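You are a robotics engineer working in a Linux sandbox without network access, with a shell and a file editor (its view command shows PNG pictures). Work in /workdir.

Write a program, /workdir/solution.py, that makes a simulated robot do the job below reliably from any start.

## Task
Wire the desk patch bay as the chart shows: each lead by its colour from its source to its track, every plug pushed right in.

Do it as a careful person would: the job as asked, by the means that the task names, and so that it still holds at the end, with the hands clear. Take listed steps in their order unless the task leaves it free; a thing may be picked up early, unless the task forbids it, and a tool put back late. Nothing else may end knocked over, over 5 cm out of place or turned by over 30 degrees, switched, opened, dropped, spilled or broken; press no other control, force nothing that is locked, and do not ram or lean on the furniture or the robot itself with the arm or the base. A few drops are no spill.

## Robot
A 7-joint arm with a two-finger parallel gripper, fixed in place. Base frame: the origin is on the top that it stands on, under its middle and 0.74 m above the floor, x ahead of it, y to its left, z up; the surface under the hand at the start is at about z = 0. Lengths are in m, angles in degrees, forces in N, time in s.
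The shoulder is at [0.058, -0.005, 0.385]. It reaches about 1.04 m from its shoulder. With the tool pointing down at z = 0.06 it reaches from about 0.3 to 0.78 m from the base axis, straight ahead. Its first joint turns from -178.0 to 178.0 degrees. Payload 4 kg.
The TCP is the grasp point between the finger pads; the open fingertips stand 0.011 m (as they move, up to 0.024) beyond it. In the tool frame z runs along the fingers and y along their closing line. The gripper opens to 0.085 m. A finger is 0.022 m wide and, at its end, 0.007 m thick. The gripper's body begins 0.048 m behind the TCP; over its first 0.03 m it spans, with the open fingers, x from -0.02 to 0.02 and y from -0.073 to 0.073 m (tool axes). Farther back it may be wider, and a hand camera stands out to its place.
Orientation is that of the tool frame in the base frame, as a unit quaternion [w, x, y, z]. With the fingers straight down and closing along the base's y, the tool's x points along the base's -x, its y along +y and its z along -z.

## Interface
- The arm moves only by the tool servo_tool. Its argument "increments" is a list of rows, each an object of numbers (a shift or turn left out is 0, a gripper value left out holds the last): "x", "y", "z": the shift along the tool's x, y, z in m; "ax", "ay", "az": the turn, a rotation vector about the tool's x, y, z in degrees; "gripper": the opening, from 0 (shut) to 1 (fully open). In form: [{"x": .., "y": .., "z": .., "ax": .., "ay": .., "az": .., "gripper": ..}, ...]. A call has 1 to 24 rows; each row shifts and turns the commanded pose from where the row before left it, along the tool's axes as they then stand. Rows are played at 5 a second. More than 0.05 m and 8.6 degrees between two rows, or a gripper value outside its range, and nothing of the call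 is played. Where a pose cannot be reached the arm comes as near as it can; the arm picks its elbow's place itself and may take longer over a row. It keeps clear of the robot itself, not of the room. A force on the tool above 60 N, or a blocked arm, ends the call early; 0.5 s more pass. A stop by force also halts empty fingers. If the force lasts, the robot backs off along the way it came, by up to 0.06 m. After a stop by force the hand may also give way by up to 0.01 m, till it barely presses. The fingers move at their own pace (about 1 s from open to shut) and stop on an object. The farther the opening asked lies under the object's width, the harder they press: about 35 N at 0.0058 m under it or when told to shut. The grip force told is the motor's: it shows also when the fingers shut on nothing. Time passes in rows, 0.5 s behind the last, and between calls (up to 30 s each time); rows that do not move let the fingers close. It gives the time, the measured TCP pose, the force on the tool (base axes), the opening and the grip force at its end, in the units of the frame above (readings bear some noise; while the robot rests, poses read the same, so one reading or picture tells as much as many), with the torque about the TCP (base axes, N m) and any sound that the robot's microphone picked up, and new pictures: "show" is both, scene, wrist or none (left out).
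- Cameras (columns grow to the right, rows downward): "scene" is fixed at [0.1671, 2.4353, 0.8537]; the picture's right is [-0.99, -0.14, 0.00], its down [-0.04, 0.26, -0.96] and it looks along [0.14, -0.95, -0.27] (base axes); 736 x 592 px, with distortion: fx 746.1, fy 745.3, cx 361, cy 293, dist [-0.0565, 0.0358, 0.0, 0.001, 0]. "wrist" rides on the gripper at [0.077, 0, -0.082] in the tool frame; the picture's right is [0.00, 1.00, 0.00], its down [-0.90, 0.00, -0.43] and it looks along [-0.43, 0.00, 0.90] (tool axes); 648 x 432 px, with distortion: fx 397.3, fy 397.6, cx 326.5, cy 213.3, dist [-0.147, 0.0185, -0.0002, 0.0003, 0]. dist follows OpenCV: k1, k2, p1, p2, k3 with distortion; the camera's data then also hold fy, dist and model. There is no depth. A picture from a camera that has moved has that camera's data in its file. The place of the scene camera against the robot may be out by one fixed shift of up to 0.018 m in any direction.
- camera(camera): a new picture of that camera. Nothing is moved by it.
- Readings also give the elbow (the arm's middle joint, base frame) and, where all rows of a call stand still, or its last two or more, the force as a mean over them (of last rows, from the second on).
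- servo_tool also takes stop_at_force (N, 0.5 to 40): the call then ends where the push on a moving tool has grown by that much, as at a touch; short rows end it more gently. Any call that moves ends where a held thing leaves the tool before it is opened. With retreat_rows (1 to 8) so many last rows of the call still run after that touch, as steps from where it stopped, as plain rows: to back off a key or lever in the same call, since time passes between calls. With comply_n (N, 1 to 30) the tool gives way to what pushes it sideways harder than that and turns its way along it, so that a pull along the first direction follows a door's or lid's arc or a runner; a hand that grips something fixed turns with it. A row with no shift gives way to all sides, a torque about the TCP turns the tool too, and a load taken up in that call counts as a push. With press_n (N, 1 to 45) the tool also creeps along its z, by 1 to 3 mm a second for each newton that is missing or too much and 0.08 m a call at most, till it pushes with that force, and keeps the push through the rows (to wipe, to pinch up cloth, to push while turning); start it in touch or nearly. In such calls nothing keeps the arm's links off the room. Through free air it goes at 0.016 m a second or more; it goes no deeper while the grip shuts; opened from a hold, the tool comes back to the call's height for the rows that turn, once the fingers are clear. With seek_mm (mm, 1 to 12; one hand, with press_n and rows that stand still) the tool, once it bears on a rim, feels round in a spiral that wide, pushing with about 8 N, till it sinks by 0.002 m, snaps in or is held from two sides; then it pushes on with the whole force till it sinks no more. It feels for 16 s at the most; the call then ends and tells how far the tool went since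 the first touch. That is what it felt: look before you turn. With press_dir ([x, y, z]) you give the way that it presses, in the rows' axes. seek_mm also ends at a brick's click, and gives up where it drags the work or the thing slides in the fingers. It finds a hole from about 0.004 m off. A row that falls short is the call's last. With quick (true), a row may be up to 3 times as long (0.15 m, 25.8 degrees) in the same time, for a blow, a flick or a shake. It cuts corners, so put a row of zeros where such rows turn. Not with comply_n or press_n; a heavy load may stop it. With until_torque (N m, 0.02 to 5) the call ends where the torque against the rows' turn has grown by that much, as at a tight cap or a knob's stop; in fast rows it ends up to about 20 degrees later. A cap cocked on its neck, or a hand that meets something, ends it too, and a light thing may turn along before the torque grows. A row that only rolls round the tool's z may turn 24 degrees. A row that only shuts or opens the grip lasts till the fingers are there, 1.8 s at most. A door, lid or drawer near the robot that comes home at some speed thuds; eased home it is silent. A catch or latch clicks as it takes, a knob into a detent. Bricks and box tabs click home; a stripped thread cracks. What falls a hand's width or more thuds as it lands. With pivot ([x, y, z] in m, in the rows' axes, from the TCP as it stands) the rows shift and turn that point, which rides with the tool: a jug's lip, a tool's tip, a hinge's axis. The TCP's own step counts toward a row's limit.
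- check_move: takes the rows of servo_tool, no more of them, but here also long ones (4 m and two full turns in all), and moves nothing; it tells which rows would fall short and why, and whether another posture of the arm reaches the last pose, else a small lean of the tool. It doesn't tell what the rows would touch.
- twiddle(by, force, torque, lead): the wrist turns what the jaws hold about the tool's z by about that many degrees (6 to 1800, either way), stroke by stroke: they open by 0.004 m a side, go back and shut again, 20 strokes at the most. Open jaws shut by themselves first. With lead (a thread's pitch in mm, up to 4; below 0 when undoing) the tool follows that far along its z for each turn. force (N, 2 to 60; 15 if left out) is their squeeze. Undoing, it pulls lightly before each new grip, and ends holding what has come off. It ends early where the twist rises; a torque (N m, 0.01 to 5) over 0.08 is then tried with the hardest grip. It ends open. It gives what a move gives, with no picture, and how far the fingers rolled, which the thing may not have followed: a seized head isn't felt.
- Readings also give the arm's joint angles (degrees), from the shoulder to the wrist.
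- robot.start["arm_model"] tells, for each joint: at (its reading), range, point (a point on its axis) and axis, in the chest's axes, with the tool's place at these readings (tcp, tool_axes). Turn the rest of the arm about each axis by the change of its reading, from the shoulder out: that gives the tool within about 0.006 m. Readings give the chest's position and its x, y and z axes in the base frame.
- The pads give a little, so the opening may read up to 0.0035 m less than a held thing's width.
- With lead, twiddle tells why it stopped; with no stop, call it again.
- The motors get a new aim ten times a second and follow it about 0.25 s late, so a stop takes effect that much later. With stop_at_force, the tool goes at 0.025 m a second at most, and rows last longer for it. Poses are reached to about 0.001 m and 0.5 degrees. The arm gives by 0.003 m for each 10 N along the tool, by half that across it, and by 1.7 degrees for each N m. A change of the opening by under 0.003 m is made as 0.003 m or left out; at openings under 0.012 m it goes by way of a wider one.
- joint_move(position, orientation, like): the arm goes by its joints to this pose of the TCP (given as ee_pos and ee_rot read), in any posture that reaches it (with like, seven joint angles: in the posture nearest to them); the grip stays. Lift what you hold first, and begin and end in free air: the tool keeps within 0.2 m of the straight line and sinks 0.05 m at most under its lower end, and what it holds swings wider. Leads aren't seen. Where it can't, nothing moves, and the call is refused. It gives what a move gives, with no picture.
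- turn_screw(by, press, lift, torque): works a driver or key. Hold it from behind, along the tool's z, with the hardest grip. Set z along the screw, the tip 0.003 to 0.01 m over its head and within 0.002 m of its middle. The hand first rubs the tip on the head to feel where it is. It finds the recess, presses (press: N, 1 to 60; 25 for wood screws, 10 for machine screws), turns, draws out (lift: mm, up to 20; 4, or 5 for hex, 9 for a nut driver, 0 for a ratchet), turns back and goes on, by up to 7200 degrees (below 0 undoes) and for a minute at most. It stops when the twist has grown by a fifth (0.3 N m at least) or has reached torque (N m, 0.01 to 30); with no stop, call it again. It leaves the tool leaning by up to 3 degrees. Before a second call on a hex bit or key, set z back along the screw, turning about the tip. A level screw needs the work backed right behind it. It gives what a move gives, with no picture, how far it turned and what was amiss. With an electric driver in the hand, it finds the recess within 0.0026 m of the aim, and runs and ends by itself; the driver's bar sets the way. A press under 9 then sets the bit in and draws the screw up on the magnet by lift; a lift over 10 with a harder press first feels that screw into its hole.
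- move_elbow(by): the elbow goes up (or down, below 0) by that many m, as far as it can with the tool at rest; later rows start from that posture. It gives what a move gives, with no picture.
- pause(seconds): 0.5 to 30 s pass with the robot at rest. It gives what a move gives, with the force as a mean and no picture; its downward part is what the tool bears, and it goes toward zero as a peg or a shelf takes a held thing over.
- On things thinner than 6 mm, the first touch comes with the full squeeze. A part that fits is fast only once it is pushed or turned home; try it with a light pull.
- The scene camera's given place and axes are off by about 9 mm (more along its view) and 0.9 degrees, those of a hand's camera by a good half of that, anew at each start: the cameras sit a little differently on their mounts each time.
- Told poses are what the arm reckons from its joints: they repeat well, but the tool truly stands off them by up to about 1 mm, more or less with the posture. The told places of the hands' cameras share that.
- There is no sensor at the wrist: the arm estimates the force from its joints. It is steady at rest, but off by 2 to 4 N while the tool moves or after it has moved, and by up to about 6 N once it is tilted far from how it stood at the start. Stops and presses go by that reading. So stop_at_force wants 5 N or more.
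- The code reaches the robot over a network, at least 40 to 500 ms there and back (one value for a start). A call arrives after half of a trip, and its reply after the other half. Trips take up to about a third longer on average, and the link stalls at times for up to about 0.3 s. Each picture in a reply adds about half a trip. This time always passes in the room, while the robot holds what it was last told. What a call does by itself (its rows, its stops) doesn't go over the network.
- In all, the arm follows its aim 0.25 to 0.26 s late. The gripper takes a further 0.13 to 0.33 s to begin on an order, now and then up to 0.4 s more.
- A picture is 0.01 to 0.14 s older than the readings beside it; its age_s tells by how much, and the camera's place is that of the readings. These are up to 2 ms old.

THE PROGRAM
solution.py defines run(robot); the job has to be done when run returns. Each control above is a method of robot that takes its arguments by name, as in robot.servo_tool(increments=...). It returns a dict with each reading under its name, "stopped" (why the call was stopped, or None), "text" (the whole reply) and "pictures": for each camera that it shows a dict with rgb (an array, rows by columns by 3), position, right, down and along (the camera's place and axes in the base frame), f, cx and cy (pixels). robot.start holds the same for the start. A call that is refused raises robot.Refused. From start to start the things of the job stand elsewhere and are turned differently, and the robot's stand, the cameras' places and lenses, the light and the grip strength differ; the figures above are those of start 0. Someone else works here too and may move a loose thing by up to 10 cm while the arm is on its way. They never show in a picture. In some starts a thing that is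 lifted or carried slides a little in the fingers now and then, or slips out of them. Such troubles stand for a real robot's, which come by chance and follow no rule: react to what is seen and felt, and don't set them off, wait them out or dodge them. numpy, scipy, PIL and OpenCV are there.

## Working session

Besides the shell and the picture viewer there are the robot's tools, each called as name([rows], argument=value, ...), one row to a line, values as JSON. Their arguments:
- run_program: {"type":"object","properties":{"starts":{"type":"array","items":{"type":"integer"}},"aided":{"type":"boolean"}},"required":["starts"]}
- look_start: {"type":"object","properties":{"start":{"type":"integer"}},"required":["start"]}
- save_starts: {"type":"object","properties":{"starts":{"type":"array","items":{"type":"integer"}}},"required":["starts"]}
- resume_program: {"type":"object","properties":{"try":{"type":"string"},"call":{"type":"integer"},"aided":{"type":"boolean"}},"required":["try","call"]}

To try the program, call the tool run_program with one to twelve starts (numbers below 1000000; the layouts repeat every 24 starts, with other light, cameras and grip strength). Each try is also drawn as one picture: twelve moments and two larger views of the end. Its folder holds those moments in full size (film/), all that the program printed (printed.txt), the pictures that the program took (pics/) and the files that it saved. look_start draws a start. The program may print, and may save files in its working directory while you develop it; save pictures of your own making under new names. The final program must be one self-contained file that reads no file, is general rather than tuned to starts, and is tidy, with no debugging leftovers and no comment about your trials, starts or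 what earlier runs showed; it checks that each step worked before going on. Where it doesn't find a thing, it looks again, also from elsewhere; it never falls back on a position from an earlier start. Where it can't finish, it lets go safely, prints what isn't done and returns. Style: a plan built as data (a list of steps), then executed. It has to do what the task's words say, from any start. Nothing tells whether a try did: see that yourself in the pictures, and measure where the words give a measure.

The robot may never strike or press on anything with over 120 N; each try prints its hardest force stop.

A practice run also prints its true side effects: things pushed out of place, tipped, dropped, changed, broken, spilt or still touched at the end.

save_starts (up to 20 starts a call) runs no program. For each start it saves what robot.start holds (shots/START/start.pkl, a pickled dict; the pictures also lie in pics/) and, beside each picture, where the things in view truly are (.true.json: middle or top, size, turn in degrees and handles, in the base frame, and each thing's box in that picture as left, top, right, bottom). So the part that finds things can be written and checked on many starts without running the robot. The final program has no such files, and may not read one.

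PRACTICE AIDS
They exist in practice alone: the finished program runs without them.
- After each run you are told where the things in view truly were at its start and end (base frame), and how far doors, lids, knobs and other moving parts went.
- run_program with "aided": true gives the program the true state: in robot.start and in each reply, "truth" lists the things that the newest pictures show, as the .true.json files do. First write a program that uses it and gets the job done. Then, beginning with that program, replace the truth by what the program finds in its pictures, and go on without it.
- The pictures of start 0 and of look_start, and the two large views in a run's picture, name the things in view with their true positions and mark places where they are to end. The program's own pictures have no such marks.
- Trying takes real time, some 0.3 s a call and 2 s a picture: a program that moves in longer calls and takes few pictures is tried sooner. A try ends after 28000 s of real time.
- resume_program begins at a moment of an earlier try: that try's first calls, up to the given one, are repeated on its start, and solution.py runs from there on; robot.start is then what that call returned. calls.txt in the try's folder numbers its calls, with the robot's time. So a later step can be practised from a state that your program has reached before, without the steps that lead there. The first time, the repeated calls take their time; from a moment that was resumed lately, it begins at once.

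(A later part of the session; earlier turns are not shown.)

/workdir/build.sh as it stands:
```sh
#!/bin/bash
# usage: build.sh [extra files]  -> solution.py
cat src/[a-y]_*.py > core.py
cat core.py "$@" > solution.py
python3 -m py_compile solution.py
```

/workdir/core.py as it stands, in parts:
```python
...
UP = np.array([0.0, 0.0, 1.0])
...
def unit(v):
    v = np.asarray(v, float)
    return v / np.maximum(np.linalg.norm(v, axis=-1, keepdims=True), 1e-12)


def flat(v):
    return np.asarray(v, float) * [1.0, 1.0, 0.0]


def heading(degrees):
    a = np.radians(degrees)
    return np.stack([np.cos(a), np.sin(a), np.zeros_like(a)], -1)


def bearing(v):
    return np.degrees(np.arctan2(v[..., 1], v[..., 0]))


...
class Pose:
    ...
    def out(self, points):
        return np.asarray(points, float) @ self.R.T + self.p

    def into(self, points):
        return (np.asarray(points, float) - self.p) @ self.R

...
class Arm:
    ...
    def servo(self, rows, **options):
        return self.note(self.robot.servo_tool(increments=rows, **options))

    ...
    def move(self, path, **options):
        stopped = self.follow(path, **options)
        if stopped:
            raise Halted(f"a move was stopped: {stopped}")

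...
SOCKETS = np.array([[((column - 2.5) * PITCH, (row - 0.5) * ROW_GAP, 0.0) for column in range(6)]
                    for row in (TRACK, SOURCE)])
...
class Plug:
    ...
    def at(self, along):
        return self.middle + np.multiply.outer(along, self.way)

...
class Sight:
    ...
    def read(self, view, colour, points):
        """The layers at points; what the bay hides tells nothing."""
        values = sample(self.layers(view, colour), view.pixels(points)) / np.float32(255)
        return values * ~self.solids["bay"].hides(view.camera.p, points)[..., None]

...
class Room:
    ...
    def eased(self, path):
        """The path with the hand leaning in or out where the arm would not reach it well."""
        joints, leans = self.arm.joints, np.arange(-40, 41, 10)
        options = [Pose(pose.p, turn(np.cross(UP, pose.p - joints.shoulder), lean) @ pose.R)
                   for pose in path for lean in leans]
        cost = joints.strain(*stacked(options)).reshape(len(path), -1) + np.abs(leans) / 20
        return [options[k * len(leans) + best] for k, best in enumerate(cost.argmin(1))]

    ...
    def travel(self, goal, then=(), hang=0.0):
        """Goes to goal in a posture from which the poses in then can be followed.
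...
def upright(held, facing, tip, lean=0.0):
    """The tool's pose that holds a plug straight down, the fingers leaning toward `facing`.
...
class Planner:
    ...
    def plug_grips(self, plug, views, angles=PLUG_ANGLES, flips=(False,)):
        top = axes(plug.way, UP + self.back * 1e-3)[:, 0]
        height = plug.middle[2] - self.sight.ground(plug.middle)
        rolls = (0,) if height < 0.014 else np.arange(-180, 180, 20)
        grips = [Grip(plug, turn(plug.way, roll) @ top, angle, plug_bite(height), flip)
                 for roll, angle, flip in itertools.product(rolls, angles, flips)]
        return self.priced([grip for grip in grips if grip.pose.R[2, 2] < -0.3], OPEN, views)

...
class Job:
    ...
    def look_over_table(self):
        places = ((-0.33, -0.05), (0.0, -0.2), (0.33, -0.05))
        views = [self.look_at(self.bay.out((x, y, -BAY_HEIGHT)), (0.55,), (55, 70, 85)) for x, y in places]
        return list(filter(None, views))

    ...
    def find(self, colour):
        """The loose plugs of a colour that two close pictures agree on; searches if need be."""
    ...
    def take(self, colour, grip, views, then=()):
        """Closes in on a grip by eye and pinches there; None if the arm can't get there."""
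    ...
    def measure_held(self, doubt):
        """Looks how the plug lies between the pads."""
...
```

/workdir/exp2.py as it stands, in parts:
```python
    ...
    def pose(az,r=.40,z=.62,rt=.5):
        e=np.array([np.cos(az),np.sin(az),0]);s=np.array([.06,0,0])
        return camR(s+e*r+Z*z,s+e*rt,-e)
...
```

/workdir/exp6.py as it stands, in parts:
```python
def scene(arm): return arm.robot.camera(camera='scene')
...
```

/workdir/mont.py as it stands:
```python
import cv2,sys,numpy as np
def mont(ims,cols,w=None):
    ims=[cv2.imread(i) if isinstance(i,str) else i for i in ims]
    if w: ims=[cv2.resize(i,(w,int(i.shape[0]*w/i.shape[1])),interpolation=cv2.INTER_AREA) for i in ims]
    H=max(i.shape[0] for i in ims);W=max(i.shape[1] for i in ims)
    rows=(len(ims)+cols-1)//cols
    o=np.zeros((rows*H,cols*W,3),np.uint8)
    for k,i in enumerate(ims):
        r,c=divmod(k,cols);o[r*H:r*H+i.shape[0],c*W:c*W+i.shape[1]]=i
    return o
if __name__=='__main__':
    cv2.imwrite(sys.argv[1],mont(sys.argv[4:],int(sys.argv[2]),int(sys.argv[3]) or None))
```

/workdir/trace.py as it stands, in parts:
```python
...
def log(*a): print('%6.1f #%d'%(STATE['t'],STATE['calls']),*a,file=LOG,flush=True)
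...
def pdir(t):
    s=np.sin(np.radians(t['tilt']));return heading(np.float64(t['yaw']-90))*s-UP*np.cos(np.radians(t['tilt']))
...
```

```bash
cd /workdir && cp -r src src_v2 && cat > e3.py <<'E'

def _run(robot):
    job=Job(robot);arm=job.arm;room=job.room
    for step in (job.find_the_bay, job.read_the_chart, job.measure_the_bay): step()
    bay=job.bay;pl=job.planner
    m=np.sign(bay.into(arm.joints.shoulder)[0])
    H=lambda d:(heading(np.float64(d))*[m,1,1])@bay.R.T
    P=lambda x,y:bay.R@np.array([x*m,y,0])
    views=job.look_over_table()
    colour='yellow' if m>0 else 'red'
    job.last_seen[colour]=np.mean([p.middle for p in job.sight.plugs(views,colour,job.is_loose)],0)
    plugs,views=job.find(colour)
    a,b=plugs
    if np.cross(-a.way,b.middle-a.middle)[2]*m>0: a,b=b,a
    grips=[g for g in pl.plug_grips(a,views,(35,40,45))]
    track=(0,2 if m>0 else 3);mouth=bay.out(SOCKETS[track])
    for g in grips:
        if job.take(colour,g,views,[g.lifted]): break
    arm.move([job.holding[1].lifted])
    held=job.measure_held(2.0)
    def where(tag):
        r=arm.servo([{}]*3,show='scene')
        T=[t for t in r['truth'] if t['name']==colour+' plug']
        me=arm.pose.out(held.at(.012));T=[t for t in T if np.linalg.norm(t['centre']-me)>.015]
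        if not T: return log('R',tag,'unseen')
        t=T[0];c=(np.array(t['centre'])-flat(mouth))@bay.R*[m,1,1];w=pdir(t)@bay.R*[m,1,1]
        log('R',tag,np.round(c*1000).astype(int).tolist(),int(bearing(w)%360),t['tilt'])
    first=True
    for th,(x,y),drag,f1 in itertools.product((290,320,350),((0,-.15),(.06,-.19)),(0,-.07),(180,220)):
        p0=flat(mouth)+P(x,y)-H(th)*.07
        path=room.eased([upright(held,H(th),p0-H(th)*drag+UP*.26,45),upright(held,H(th),p0-H(th)*drag+UP*.2,45),upright(held,H(th),p0+UP*.11,45),
            upright(held,H((th+f1)/2),(p0+flat(mouth))/2+UP*.105,35)])+[upright(held,H(f1),mouth+UP*.045),upright(held,H(f1),mouth+UP*.003)]
        if first:
            if not room.travel(path[0],path[1:],0.25): log('no way');return
            first=False
        else:
            arm.move(last[-2:0:-1]+path[:1],step=.02)
        arm.servo([{}]*8)
        if f1==180 and drag==0: where('hang %d'%th)
        arm.move(path[1:],step=.015,angle=6);last=path
        where('%d (%g,%g) %g %d'%(th,x,y,drag,f1))
E
./build.sh trace.py e3.py
```

```text
(no output)
```

run_program(starts=[0,1,4], aided=true)

```text
start 0: the program ran to its end; ended at 75 s after 47 calls; force stops 0; side effects: none; picture: runs/024_start0/film.png
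truly, at the start (base frame, m): red patch lead middle [0.79, -0.105, 0.003]; red plug middle [0.743, 0.003, 0.006], turned -146.0 degrees; red plug middle [0.706, -0.022, 0.006], turned -146.0 degrees; yellow patch lead middle [0.29, -0.167, 0.003]; yellow plug middle [0.307, -0.051, 0.006], turned -154.0 degrees; yellow plug middle [0.266, -0.07, 0.006], turned -154.0 degrees; green patch lead middle [0.95, -0.222, 0.003]; green plug middle [0.931, -0.106, 0.006], turned -160.0 degrees; green plug middle [0.889, -0.121, 0.006], turned -160.0 degrees; blue patch lead middle [0.184, -0.148, 0.003]; blue plug middle [0.18, -0.03, 0.006], turned -167.0 degrees; blue plug middle [0.136, -0.041, 0.006], turned -167.0 degrees; white patch lead middle [0.134, -0.256, 0.004]; white plug middle [0.173, -0.145, 0.007], turned 171.0 degrees; white plug middle [0.13, -0.137, 0.006], turned 171.0 degrees; orange patch lead middle [0.654, -0.148, 0.003]
truly, at the end (base frame, m): red patch lead middle [0.79, -0.105, 0.003]; red plug middle [0.743, 0.003, 0.006], turned -146.0 degrees; red plug middle [0.706, -0.022, 0.006], turned -146.0 degrees; yellow patch lead middle [0.29, -0.167, 0.003]; yellow plug middle [0.307, -0.051, 0.006], turned -154.0 degrees; yellow plug middle [0.266, -0.07, 0.006], turned -154.0 degrees; green patch lead middle [0.95, -0.222, 0.003]; green plug middle [0.931, -0.106, 0.006], turned -160.0 degrees; green plug middle [0.889, -0.121, 0.006], turned -160.0 degrees; blue patch lead middle [0.184, -0.148, 0.003]; blue plug middle [0.18, -0.03, 0.006], turned -167.0 degrees; blue plug middle [0.136, -0.041, 0.006], turned -167.0 degrees; white patch lead middle [0.134, -0.256, 0.004]; white plug middle [0.173, -0.145, 0.007], turned 171.0 degrees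; white plug middle [0.13, -0.137, 0.006], turned 171.0 degrees; orange patch lead middle [0.654, -0.148, 0.003]

start 1: the program ran to its end; ended at 583 s after 209 calls; force stops 0; side effects: deskbay red b is still touched; picture: runs/024_start1/film.png
truly, at the start (base frame, m): red patch lead middle [0.409, 0.105, 0.003]; red plug middle [0.307, 0.046, 0.006], turned -49.0 degrees; red plug middle [0.336, 0.012, 0.006], turned -49.0 degrees; yellow patch lead middle [0.679, -0.316, 0.003]; yellow plug middle [0.565, -0.319, 0.006], turned -44.0 degrees; yellow plug middle [0.598, -0.35, 0.006], turned -44.0 degrees; green patch lead middle [0.368, 0.213, 0.003]; green plug middle [0.252, 0.19, 0.006], turned -67.0 degrees; green plug middle [0.269, 0.148, 0.006], turned -68.0 degrees; blue patch lead middle [0.818, -0.509, 0.003]; blue plug middle [0.701, -0.523, 0.006], turned -73.0 degrees; blue plug middle [0.714, -0.565, 0.006], turned -73.0 degrees; white patch lead middle [0.932, -0.267, 0.003]; white plug middle [0.824, -0.314, 0.006], turned -55.0 degrees; white plug middle [0.849, -0.351, 0.006], turned -55.0 degrees; orange patch lead middle [0.384, -0.049, 0.003]
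truly, at the end (base frame, m): red patch lead middle [0.516, -0.235, 0.059]; red plug middle [0.418, -0.359, 0.007], turned -63.0 degrees; red plug middle [0.581, -0.188, 0.083], turned -175.0 degrees; yellow patch lead middle [0.679, -0.316, 0.003]; yellow plug middle [0.565, -0.319, 0.007], turned -44.0 degrees; yellow plug middle [0.598, -0.35, 0.007], turned -44.0 degrees; green patch lead middle [0.368, 0.213, 0.003]; green plug middle [0.252, 0.19, 0.006], turned -67.0 degrees; green plug middle [0.269, 0.148, 0.006], turned -68.0 degrees; blue patch lead middle [0.818, -0.509, 0.003]; blue plug middle [0.701, -0.523, 0.006], turned -73.0 degrees; blue plug middle [0.714, -0.565, 0.006], turned -73.0 degrees; white patch lead middle [0.932, -0.267, 0.003]; white plug middle [0.824, -0.314, 0.006], turned -55.0 degrees; white plug middle [0.849, -0.351, 0.006], turned -55.0 degrees; orange patch lead middle [0.384, -0.049, 0.003]

start 4: the program ran to its end; ended at 76 s after 45 calls; force stops 0; side effects: none; picture: runs/024_start4/film.png
truly, at the start (base frame, m): red patch lead middle [0.755, 0.265, 0.003]; red plug middle [0.718, 0.378, 0.006], turned -150.0 degrees; red plug middle [0.679, 0.356, 0.006], turned -151.0 degrees; yellow patch lead middle [0.349, 0.032, 0.025]; yellow plug middle [0.27, 0.112, 0.006], turned -124.0 degrees; yellow plug middle [0.246, 0.074, 0.007], turned -124.0 degrees; green patch lead middle [0.902, 0.33, 0.003]; green plug middle [0.831, 0.424, 0.006], turned -131.0 degrees; green plug middle [0.801, 0.391, 0.006], turned -131.0 degrees; blue plug middle [0.233, -0.284, 0.006], turned -120.0 degrees; white patch lead middle [0.424, -0.178, 0.003]; white plug middle [0.317, -0.129, 0.006],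 turned -103.0 degrees; orange patch lead middle [0.513, 0.189, 0.024]; orange plug middle [0.552, 0.293, 0.007], turned -166.0 degrees; orange plug middle [0.508, 0.28, 0.007], turned -162.0 degrees
truly, at the end (base frame, m): red patch lead middle [0.755, 0.265, 0.003]; red plug middle [0.718, 0.378, 0.006], turned -150.0 degrees; red plug middle [0.679, 0.356, 0.006], turned -151.0 degrees; yellow patch lead middle [0.349, 0.032, 0.025]; yellow plug middle [0.27, 0.112, 0.006], turned -124.0 degrees; yellow plug middle [0.246, 0.074, 0.007], turned -124.0 degrees; green patch lead middle [0.902, 0.33, 0.003]; green plug middle [0.831, 0.424, 0.006], turned -131.0 degrees; green plug middle [0.801, 0.391, 0.006], turned -131.0 degrees; blue plug middle [0.233, -0.284, 0.006], turned -120.0 degrees; white patch lead middle [0.424, -0.178, 0.003]; white plug middle [0.317, -0.129, 0.006], turned -103.0 degrees; orange patch lead middle [0.513, 0.189, 0.024]; orange plug middle [0.552, 0.293, 0.007], turned -166.0 degrees; orange plug middle [0.508, 0.28, 0.007], turned -162.0 degrees
```

```bash
cd /workdir && grep " R " runs/024_start1/log.txt | cut -d' ' -f3- | sed 's/.*R //' | paste - - ; for s in 0 4; do tail -7 runs/024_start$s/log.txt | cut -c1-200; done; ls runs/024_start1/pics | wc -l; python3 - <<'E'
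from dev import *
F=sorted(glob.glob('runs/024_start1/pics/*scene.png'));print(len(F))
ims=[cv2.imread(f) for f in F]
cv2.imwrite('v/a.png',ims[1])
E
```

```text
hang 290 [-15, -215, 36] 238 12	290 (0,-0.15) 0 180 [-47, -63, 26] 22 46
290 (0,-0.15) 0 220 [-70, -54, 32] 51 31	290 (0,-0.15) -0.07 180 [-30, -63, 26] 19 48
290 (0,-0.15) -0.07 220 [-10, -52, 25] 61 49	hang 290 [34, -242, 35] 233 17
290 (0.06,-0.19) 0 180 [-44, -63, 26] 18 47	290 (0.06,-0.19) 0 220 [-6, -52, 24] 59 51
290 (0.06,-0.19) -0.07 180 [-18, -64, 24] 12 50	290 (0.06,-0.19) -0.07 220 [4, -51, 23] 59 54
hang 320 [30, -225, 36] 266 10	320 (0,-0.15) 0 180 [-216, -121, 7] 205 83
320 (0,-0.15) 0 220 [-144, -184, 7] 218 83	320 (0,-0.15) -0.07 180 [-195, -151, 7] 215 83
320 (0,-0.15) -0.07 220 [-97, -219, 7] 238 83	hang 320 [78, -233, 35] 291 19
320 (0.06,-0.19) 0 180 [-177, -174, 8] 227 82	320 (0.06,-0.19) 0 220 [-90, -220, 7] 241 83
320 (0.06,-0.19) -0.07 180 [-154, -191, 7] 239 86	320 (0.06,-0.19) -0.07 220 [-61, -233, 8] 251 83
hang 350 [45, -175, 35] 336 19	350 (0,-0.15) 0 180 [-156, -187, 7] 240 86
350 (0,-0.15) 0 220 [-83, -223, 8] 245 82	350 (0,-0.15) -0.07 180 [-128, -204, 7] 331 88
350 (0,-0.15) -0.07 220 [-8, -241, 7] 277 87	hang 350 [71, -226, 33] 328 26
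350 (0.06,-0.19) 0 180 [-133, -197, 7] 327 88	350 (0.06,-0.19) 0 220 [-52, -231, 8] 256 84
350 (0.06,-0.19) -0.07 180 [-80, -226, 7] 352 89	350 (0.06,-0.19) -0.07 220 [-5, -237, 7] 288 89
    try: _run(Spy(robot))
         ~~~~^^^^^^^^^^^^
  File "solution.py", line 1942, in _run
    arm.move([job.holding[1].lifted])
              ~~~~~~~~~~~^^^
TypeError: 'NoneType' object is not subscriptable

    try: _run(Spy(robot))
         ~~~~^^^^^^^^^^^^
  File "solution.py", line 1942, in _run
    arm.move([job.holding[1].lifted])
              ~~~~~~~~~~~^^^
TypeError: 'NoneType' object is not subscriptable

98
31
```

View /workdir/v/a.png

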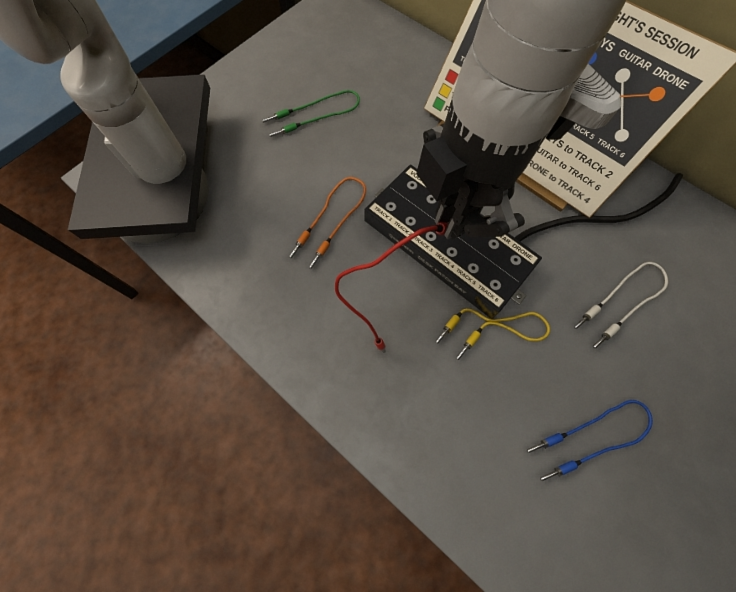

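```bash
cd /workdir && python3 - <<'E'
from dev import *
F=sorted(glob.glob('runs/024_start1/pics/*scene.png'))[1:]
ims=[]
for k in (1,2,4,10,11,12,13,14,20,21,22,24):
    im=cv2.imread(F[k])[130:450,270:590].copy();cv2.putText(im,str(k),(5,15),0,.5,(0,255,255),1);ims.append(im)
cv2.imwrite('v/a.png',mont(ims,4))
E
```

```text
(no output)
```

View /workdir/v/a.png

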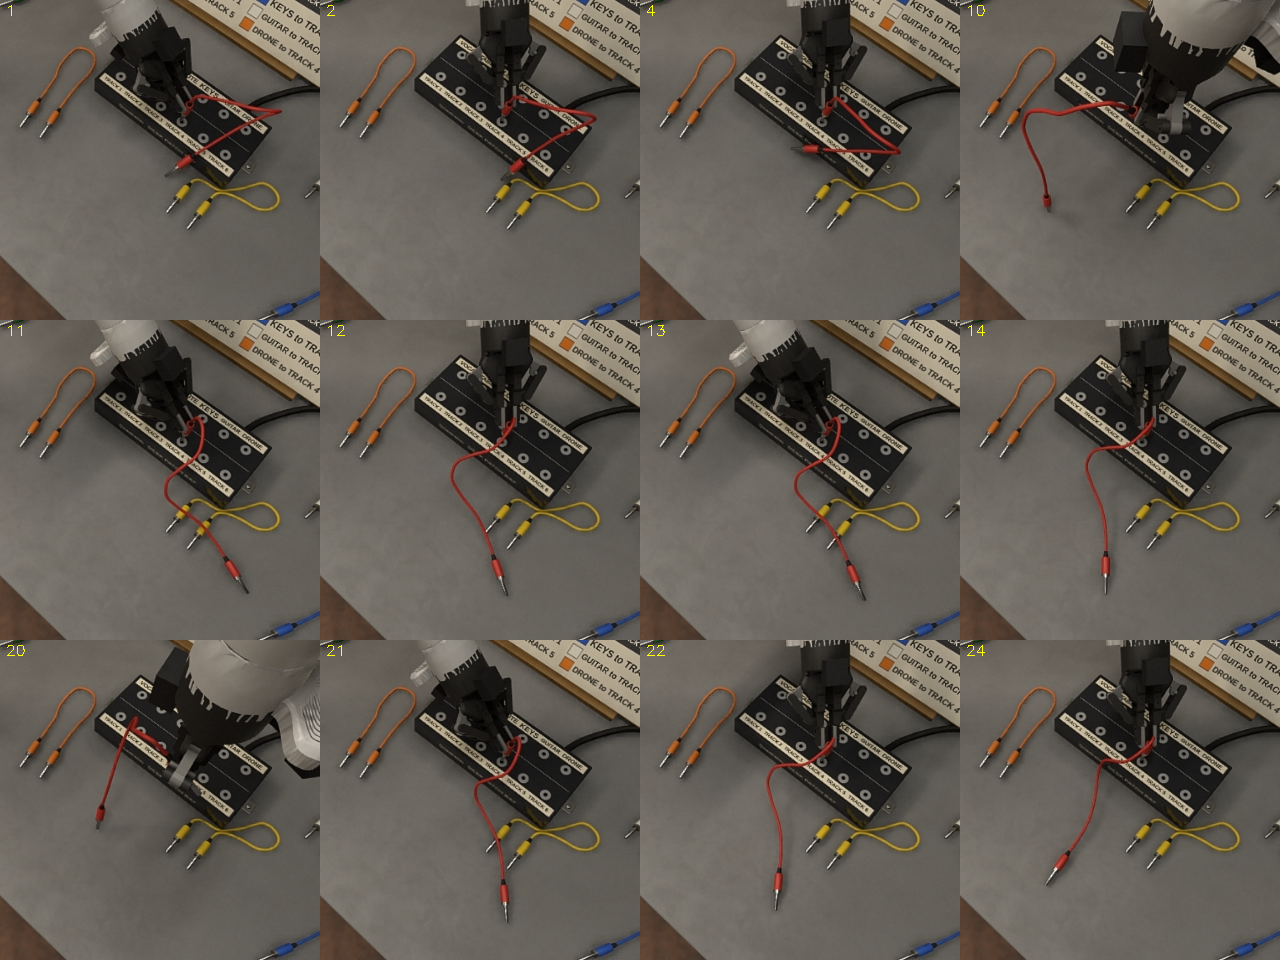

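```bash
cd /workdir && awk '/#536 >/{s=1} s' runs/023_start2/log.txt | grep -v " view \|check:\|pressed\|plugs\|rests" | head -12 | cut -c1-230; sed -n '564,569p' runs/023_start2/calls.txt | cut -c1-250
python3 - <<'E'
s=open('e3.py').read()
i=s.index('    first=True')
s=s[:i]+'''    first=True
    for th,(x,y),drag,f1 in itertools.product((320,350,380),((-.06,-.22),(0,-.24),(-.04,-.17)),(0,.05),(175,215)):
        p0=flat(mouth)+P(x,y)-H(th)*.12
        back=unit(flat(mouth)-p0-H(th)*.12)
        p1=p0+back*drag
        path=room.eased([upright(held,H(th),p0+UP*.31,45),upright(held,H(th),p0+UP*.25,45),upright(held,H(th),p1+UP*.12,45),
            upright(held,H((th+f1)/2),(p1+flat(mouth))/2+UP*.105,35)])+[upright(held,H(f1),mouth+UP*.045),upright(held,H(f1),mouth+UP*.003)]
        if first:
            if not room.travel(path[0],path[1:],0.25): log('no way');return
            first=False
        else:
            arm.move(last[-2:0:-1]+path[:1],step=.03)
        arm.servo([{}]*12)
        if f1==175 and drag==0 and x==0: where('hang %d'%th)
        arm.move(path[1:],step=.015,angle=6);last=path
        where('%d (%g,%g) %g %d'%(th,x,y,drag,f1))
'''
s=s.replace("colour='yellow' if m>0 else 'red'","colour='orange' if m>0 else 'red'").replace("T=[t for t in r['truth'] if t['name']==colour+' plug']","T=[t for t in r['truth'] if t['name']==colour+' plug']")
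s=s.replace("'orange' if m>0 else 'red'","'yellow' if m>0 else 'red'")
open('e3.py','w').write(s)
E
./build.sh trace.py e3.py; grep -h "found yellow" runs/019_start*/log.txt runs/023_start*/log.txt | head -3; ./ev.sh 5 7 8 >/dev/null
```

```text
 910.6 #536 > first_end blue 
 943.1 #555 found blue [([-0.663, 0.136, -0.036], 24), ([-0.726, 0.244, -0.036], 38)]
 943.1 #555 > take blue Grip( a50 c0.7 Plug([0.1362 0.4822 0.0093] [-0.35 -0.93 -0.15] 0.87)) [V108, V109] [Pose([0.14  0.491 0.089] z[-0.18 -0.49 -0.85]), Pose([0.14  0.491 0.6  ] z[ 0.08  0.48 -0.88]), Pose([0.302 0.339 0.6  ] z
 961.6 #560 checked Plug([0.136  0.4824 0.0088] [-0.35 -0.93 -0.13] 0.93) err [0.8 0.2 0.3] tilt 82/90
 964.2 #562 checked Plug([0.1356 0.4827 0.0081] [-0.35 -0.93 -0.08] 0.95) err [0.5 0.4 0. ] tilt 85/90
 970.5 #567 in hand Plug([-0.0031 -0.0005  0.0249] [ 0.82 -0.01  0.57] 4.05) 0.0127 err [ 0.2  0.5 -1.1] tilt 90/90
 976.7 #568 STOP stopped in row 11: the held thing left the tool; the commanded pose is [0.1403, 0.4919, 0.3883] [-0.4, 3.0, -1.6]
 976.7 #568 ! travel a move was stopped: stopped in row 11: the held thing left the tool; the commanded pose is now the measured one
 976.7 #568 > put_down 
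 982.6 #573 > first_end blue 
1044.3 #598 joint_move [-51.3, 18.4, -2.8, 87.3, -9.7, 50.5, -86.2]
1060.6 #610 ! find no loose blue plug was found
564 979.0 s servo_tool
565 980.1 s servo_tool
566 981.5 s servo_tool
567 982.6 s servo_tool
568 983.2 s check_move
569 983.5 s check_move
 191.5 #114 found yellow [([0.208, -0.128, -0.037], 26), ([0.167, -0.147, -0.037], 27)]
1311.2 #762 found yellow [([-0.26, -0.121, -0.034], -41)]
1353.2 #788 found yellow [([-0.187, -0.143, -0.03], 4)]
```

run_program(starts=[1,8], aided=true)

```text
start 1: the program ran to its end; ended at 905 s after 281 calls; force stops 0; side effects: deskbay red b is still touched; picture: runs/025_start1/film.png
truly, at the start (base frame, m): red patch lead middle [0.409, 0.105, 0.003]; red plug middle [0.307, 0.046, 0.006], turned -49.0 degrees; red plug middle [0.336, 0.012, 0.006], turned -49.0 degrees; yellow patch lead middle [0.679, -0.316, 0.003]; yellow plug middle [0.565, -0.319, 0.006], turned -44.0 degrees; yellow plug middle [0.598, -0.35, 0.006], turned -44.0 degrees; green patch lead middle [0.368, 0.213, 0.003]; green plug middle [0.252, 0.19, 0.006], turned -67.0 degrees; green plug middle [0.269, 0.148, 0.006], turned -68.0 degrees; blue patch lead middle [0.818, -0.509, 0.003]; blue plug middle [0.701, -0.523, 0.006], turned -73.0 degrees; blue plug middle [0.714, -0.565, 0.006], turned -73.0 degrees; white patch lead middle [0.932, -0.267, 0.003]; white plug middle [0.824, -0.314, 0.006], turned -55.0 degrees; white plug middle [0.849, -0.351, 0.006], turned -55.0 degrees; orange patch lead middle [0.384, -0.049, 0.003]
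truly, at the end (base frame, m): red patch lead middle [0.565, -0.276, 0.071]; red plug middle [0.633, -0.412, 0.008], turned 19.0 degrees; red plug middle [0.581, -0.186, 0.083], turned -170.0 degrees; yellow patch lead middle [0.678, -0.317, 0.003]; yellow plug middle [0.564, -0.319, 0.007], turned -47.0 degrees; yellow plug middle [0.597, -0.352, 0.007], turned -43.0 degrees; green patch lead middle [0.368, 0.213, 0.003]; green plug middle [0.252, 0.19, 0.006], turned -67.0 degrees; green plug middle [0.269, 0.148, 0.006], turned -68.0 degrees; blue patch lead middle [0.818, -0.509, 0.003]; blue plug middle [0.701, -0.523, 0.006], turned -73.0 degrees; blue plug middle [0.714, -0.565, 0.006], turned -73.0 degrees; white patch lead middle [0.935, -0.266, 0.003]; white plug middle [0.823, -0.301, 0.007], turned -61.0 degrees; white plug middle [0.849, -0.351, 0.007], turned -55.0 degrees; orange patch lead middle [0.384, -0.049, 0.003]

start 8: the program ran to its end; ended at 879 s after 284 calls; force stops 0; side effects: deskbay yellow a is still touched; picture: runs/025_start8/film.png
truly, at the start (base frame, m): red patch lead middle [0.713, 0.306, 0.003]; yellow patch lead middle [0.434, -0.222, 0.003]; yellow plug middle [0.362, -0.129, 0.007], turned -131.0 degrees; yellow plug middle [0.333, -0.162, 0.006], turned -132.0 degrees; green patch lead middle [0.905, 0.274, 0.003]; white patch lead middle [0.283, -0.065, 0.003]; orange patch lead middle [0.568, 0.224, 0.003]
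truly, at the end (base frame, m): red patch lead middle [0.713, 0.306, 0.003]; red plug middle [0.635, 0.395, 0.006], turned -128.0 degrees; red plug middle [0.608, 0.36, 0.007], turned -128.0 degrees; yellow patch lead middle [0.434, 0.178, 0.077]; yellow plug middle [0.481, 0.088, 0.083], turned -9.0 degrees; yellow plug middle [0.452, 0.333, 0.008], turned -180.0 degrees; green patch lead middle [0.905, 0.274, 0.003]; green plug middle [0.831, 0.366, 0.006], turned -129.0 degrees; green plug middle [0.802, 0.331, 0.006], turned -130.0 degrees; orange patch lead middle [0.563, 0.25, 0.003]; orange plug middle [0.456, 0.295, 0.007], turned -112.0 degrees; orange plug middle [0.447, 0.242, 0.007], turned -114.0 degrees
```

```bash
cd /workdir; for s in 1 8; do grep " R " runs/025_start$s/log.txt | sed 's/.*R //' > v/r$s.txt; done; paste v/r1.txt <(sed 's/.*\[/[/' v/r8.txt) | paste - -
```

```text
320 (-0.06,-0.22) 0 175 [-154, -19, 23] 24 53	[-188, 13, 22] 19 55	320 (-0.06,-0.22) 0 215 [-20, -63, 23] 50 54	[-23, -57, 25] 50 49
320 (-0.06,-0.22) 0.05 175 [-234, 32, 8] 160 81	[-187, 82, 16] 132 67	320 (-0.06,-0.22) 0.05 215 [-170, 80, 12] 130 74	[-193, -47, 16] 168 68
hang 320 [3, -258, 64] 268 4	[-34, -264, 74] 278 11	320 (0,-0.24) 0 175 [-88, -72, 23] 8 53	[-220, 36, 13] 155 72
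320 (0,-0.24) 0 215 [-204, -119, 7] 199 83	[-192, -68, 14] 177 70	320 (0,-0.24) 0.05 175 [-226, 33, 9] 159 81	[-232, -8, 11] 170 76
320 (0,-0.24) 0.05 215 [-190, 55, 12] 141 76	[-193, -74, 13] 179 72	320 (-0.04,-0.17) 0 175 [-207, 89, 8] 140 82	[-233, -16, 8] 173 82
320 (-0.04,-0.17) 0 215 [-219, -23, 9] 170 80	[-137, -153, 7] 209 83	320 (-0.04,-0.17) 0.05 175 [-248, -36, 7] 183 83	[-230, -31, 7] 179 83
320 (-0.04,-0.17) 0.05 215 [-215, -76, 8] 185 83	[-147, -176, 7] 221 83	350 (-0.06,-0.22) 0 175 [-236, 41, 7] 159 83	[-227, -53, 7] 185 83
350 (-0.06,-0.22) 0 215 [-219, -28, 8] 171 82	[-156, -182, 7] 223 83	350 (-0.06,-0.22) 0.05 175 [-235, 43, 7] 159 83	[-230, -36, 7] 180 83
350 (-0.06,-0.22) 0.05 215 [-217, -29, 8] 171 82	[-154, -186, 7] 222 83	hang 350 [-40, -244, 56] 300 13	[2, -247, 64] 326 4
350 (0,-0.24) 0 175 [-235, 45, 7] 158 83	[-230, -62, 7] 188 83	350 (0,-0.24) 0 215 [-215, -25, 10] 174 77	[-150, -183, 7] 224 83
350 (0,-0.24) 0.05 175 [-236, -37, 7] 179 89	[-225, 6, 9] 168 80	350 (0,-0.24) 0.05 215 [-205, -105, 7] 197 85	[-143, -202, 7] 232 83
350 (-0.04,-0.17) 0 175 [-234, -25, 8] 178 85	[-231, -55, 8] 190 82	350 (-0.04,-0.17) 0 215 [-209, -77, 7] 185 87	[-143, -203, 7] 231 83
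350 (-0.04,-0.17) 0.05 175 [-233, -23, 8] 179 83	[-208, 55, 10] 149 78	350 (-0.04,-0.17) 0.05 215 [-213, -81, 7] 187 86	[-140, -200, 7] 232 83
380 (-0.06,-0.22) 0 175 [-239, 32, 8] 156 82	[-229, -29, 10] 182 78	380 (-0.06,-0.22) 0 215 [-211, -80, 7] 186 86	[-147, -208, 7] 228 83
380 (-0.06,-0.22) 0.05 175 [-232, -23, 8] 180 82	[-230, -44, 9] 188 80	380 (-0.06,-0.22) 0.05 215 [-196, -126, 8] 206 84	[-141, -208, 7] 232 83
hang 380 [-38, -259, 49] 328 11	[-10, -269, 61] 353 8	380 (0,-0.24) 0 175 [-236, -30, 7] 177 88	[-235, -74, 7] 193 83
380 (0,-0.24) 0 215 [-201, -113, 7] 200 85	[-179, -174, 9] 219 80	380 (0,-0.24) 0.05 175 [-251, 8, 7] 168 83	[-233, -55, 8] 190 81
380 (0,-0.24) 0.05 215 [-211, -109, 7] 196 86	[-154, -194, 8] 223 81	380 (-0.04,-0.17) 0 175 [-232, -69, 7] 192 90	[-235, -50, 9] 189 80
380 (-0.04,-0.17) 0 215 [-199, -117, 8] 203 84	[-167, -180, 9] 222 80	380 (-0.04,-0.17) 0.05 175 [-236, -32, 7] 177 89	[-233, -98, 7] 201 83
380 (-0.04,-0.17) 0.05 215 [-195, -124, 8] 206 84	[-153, -193, 8] 224 82	
```

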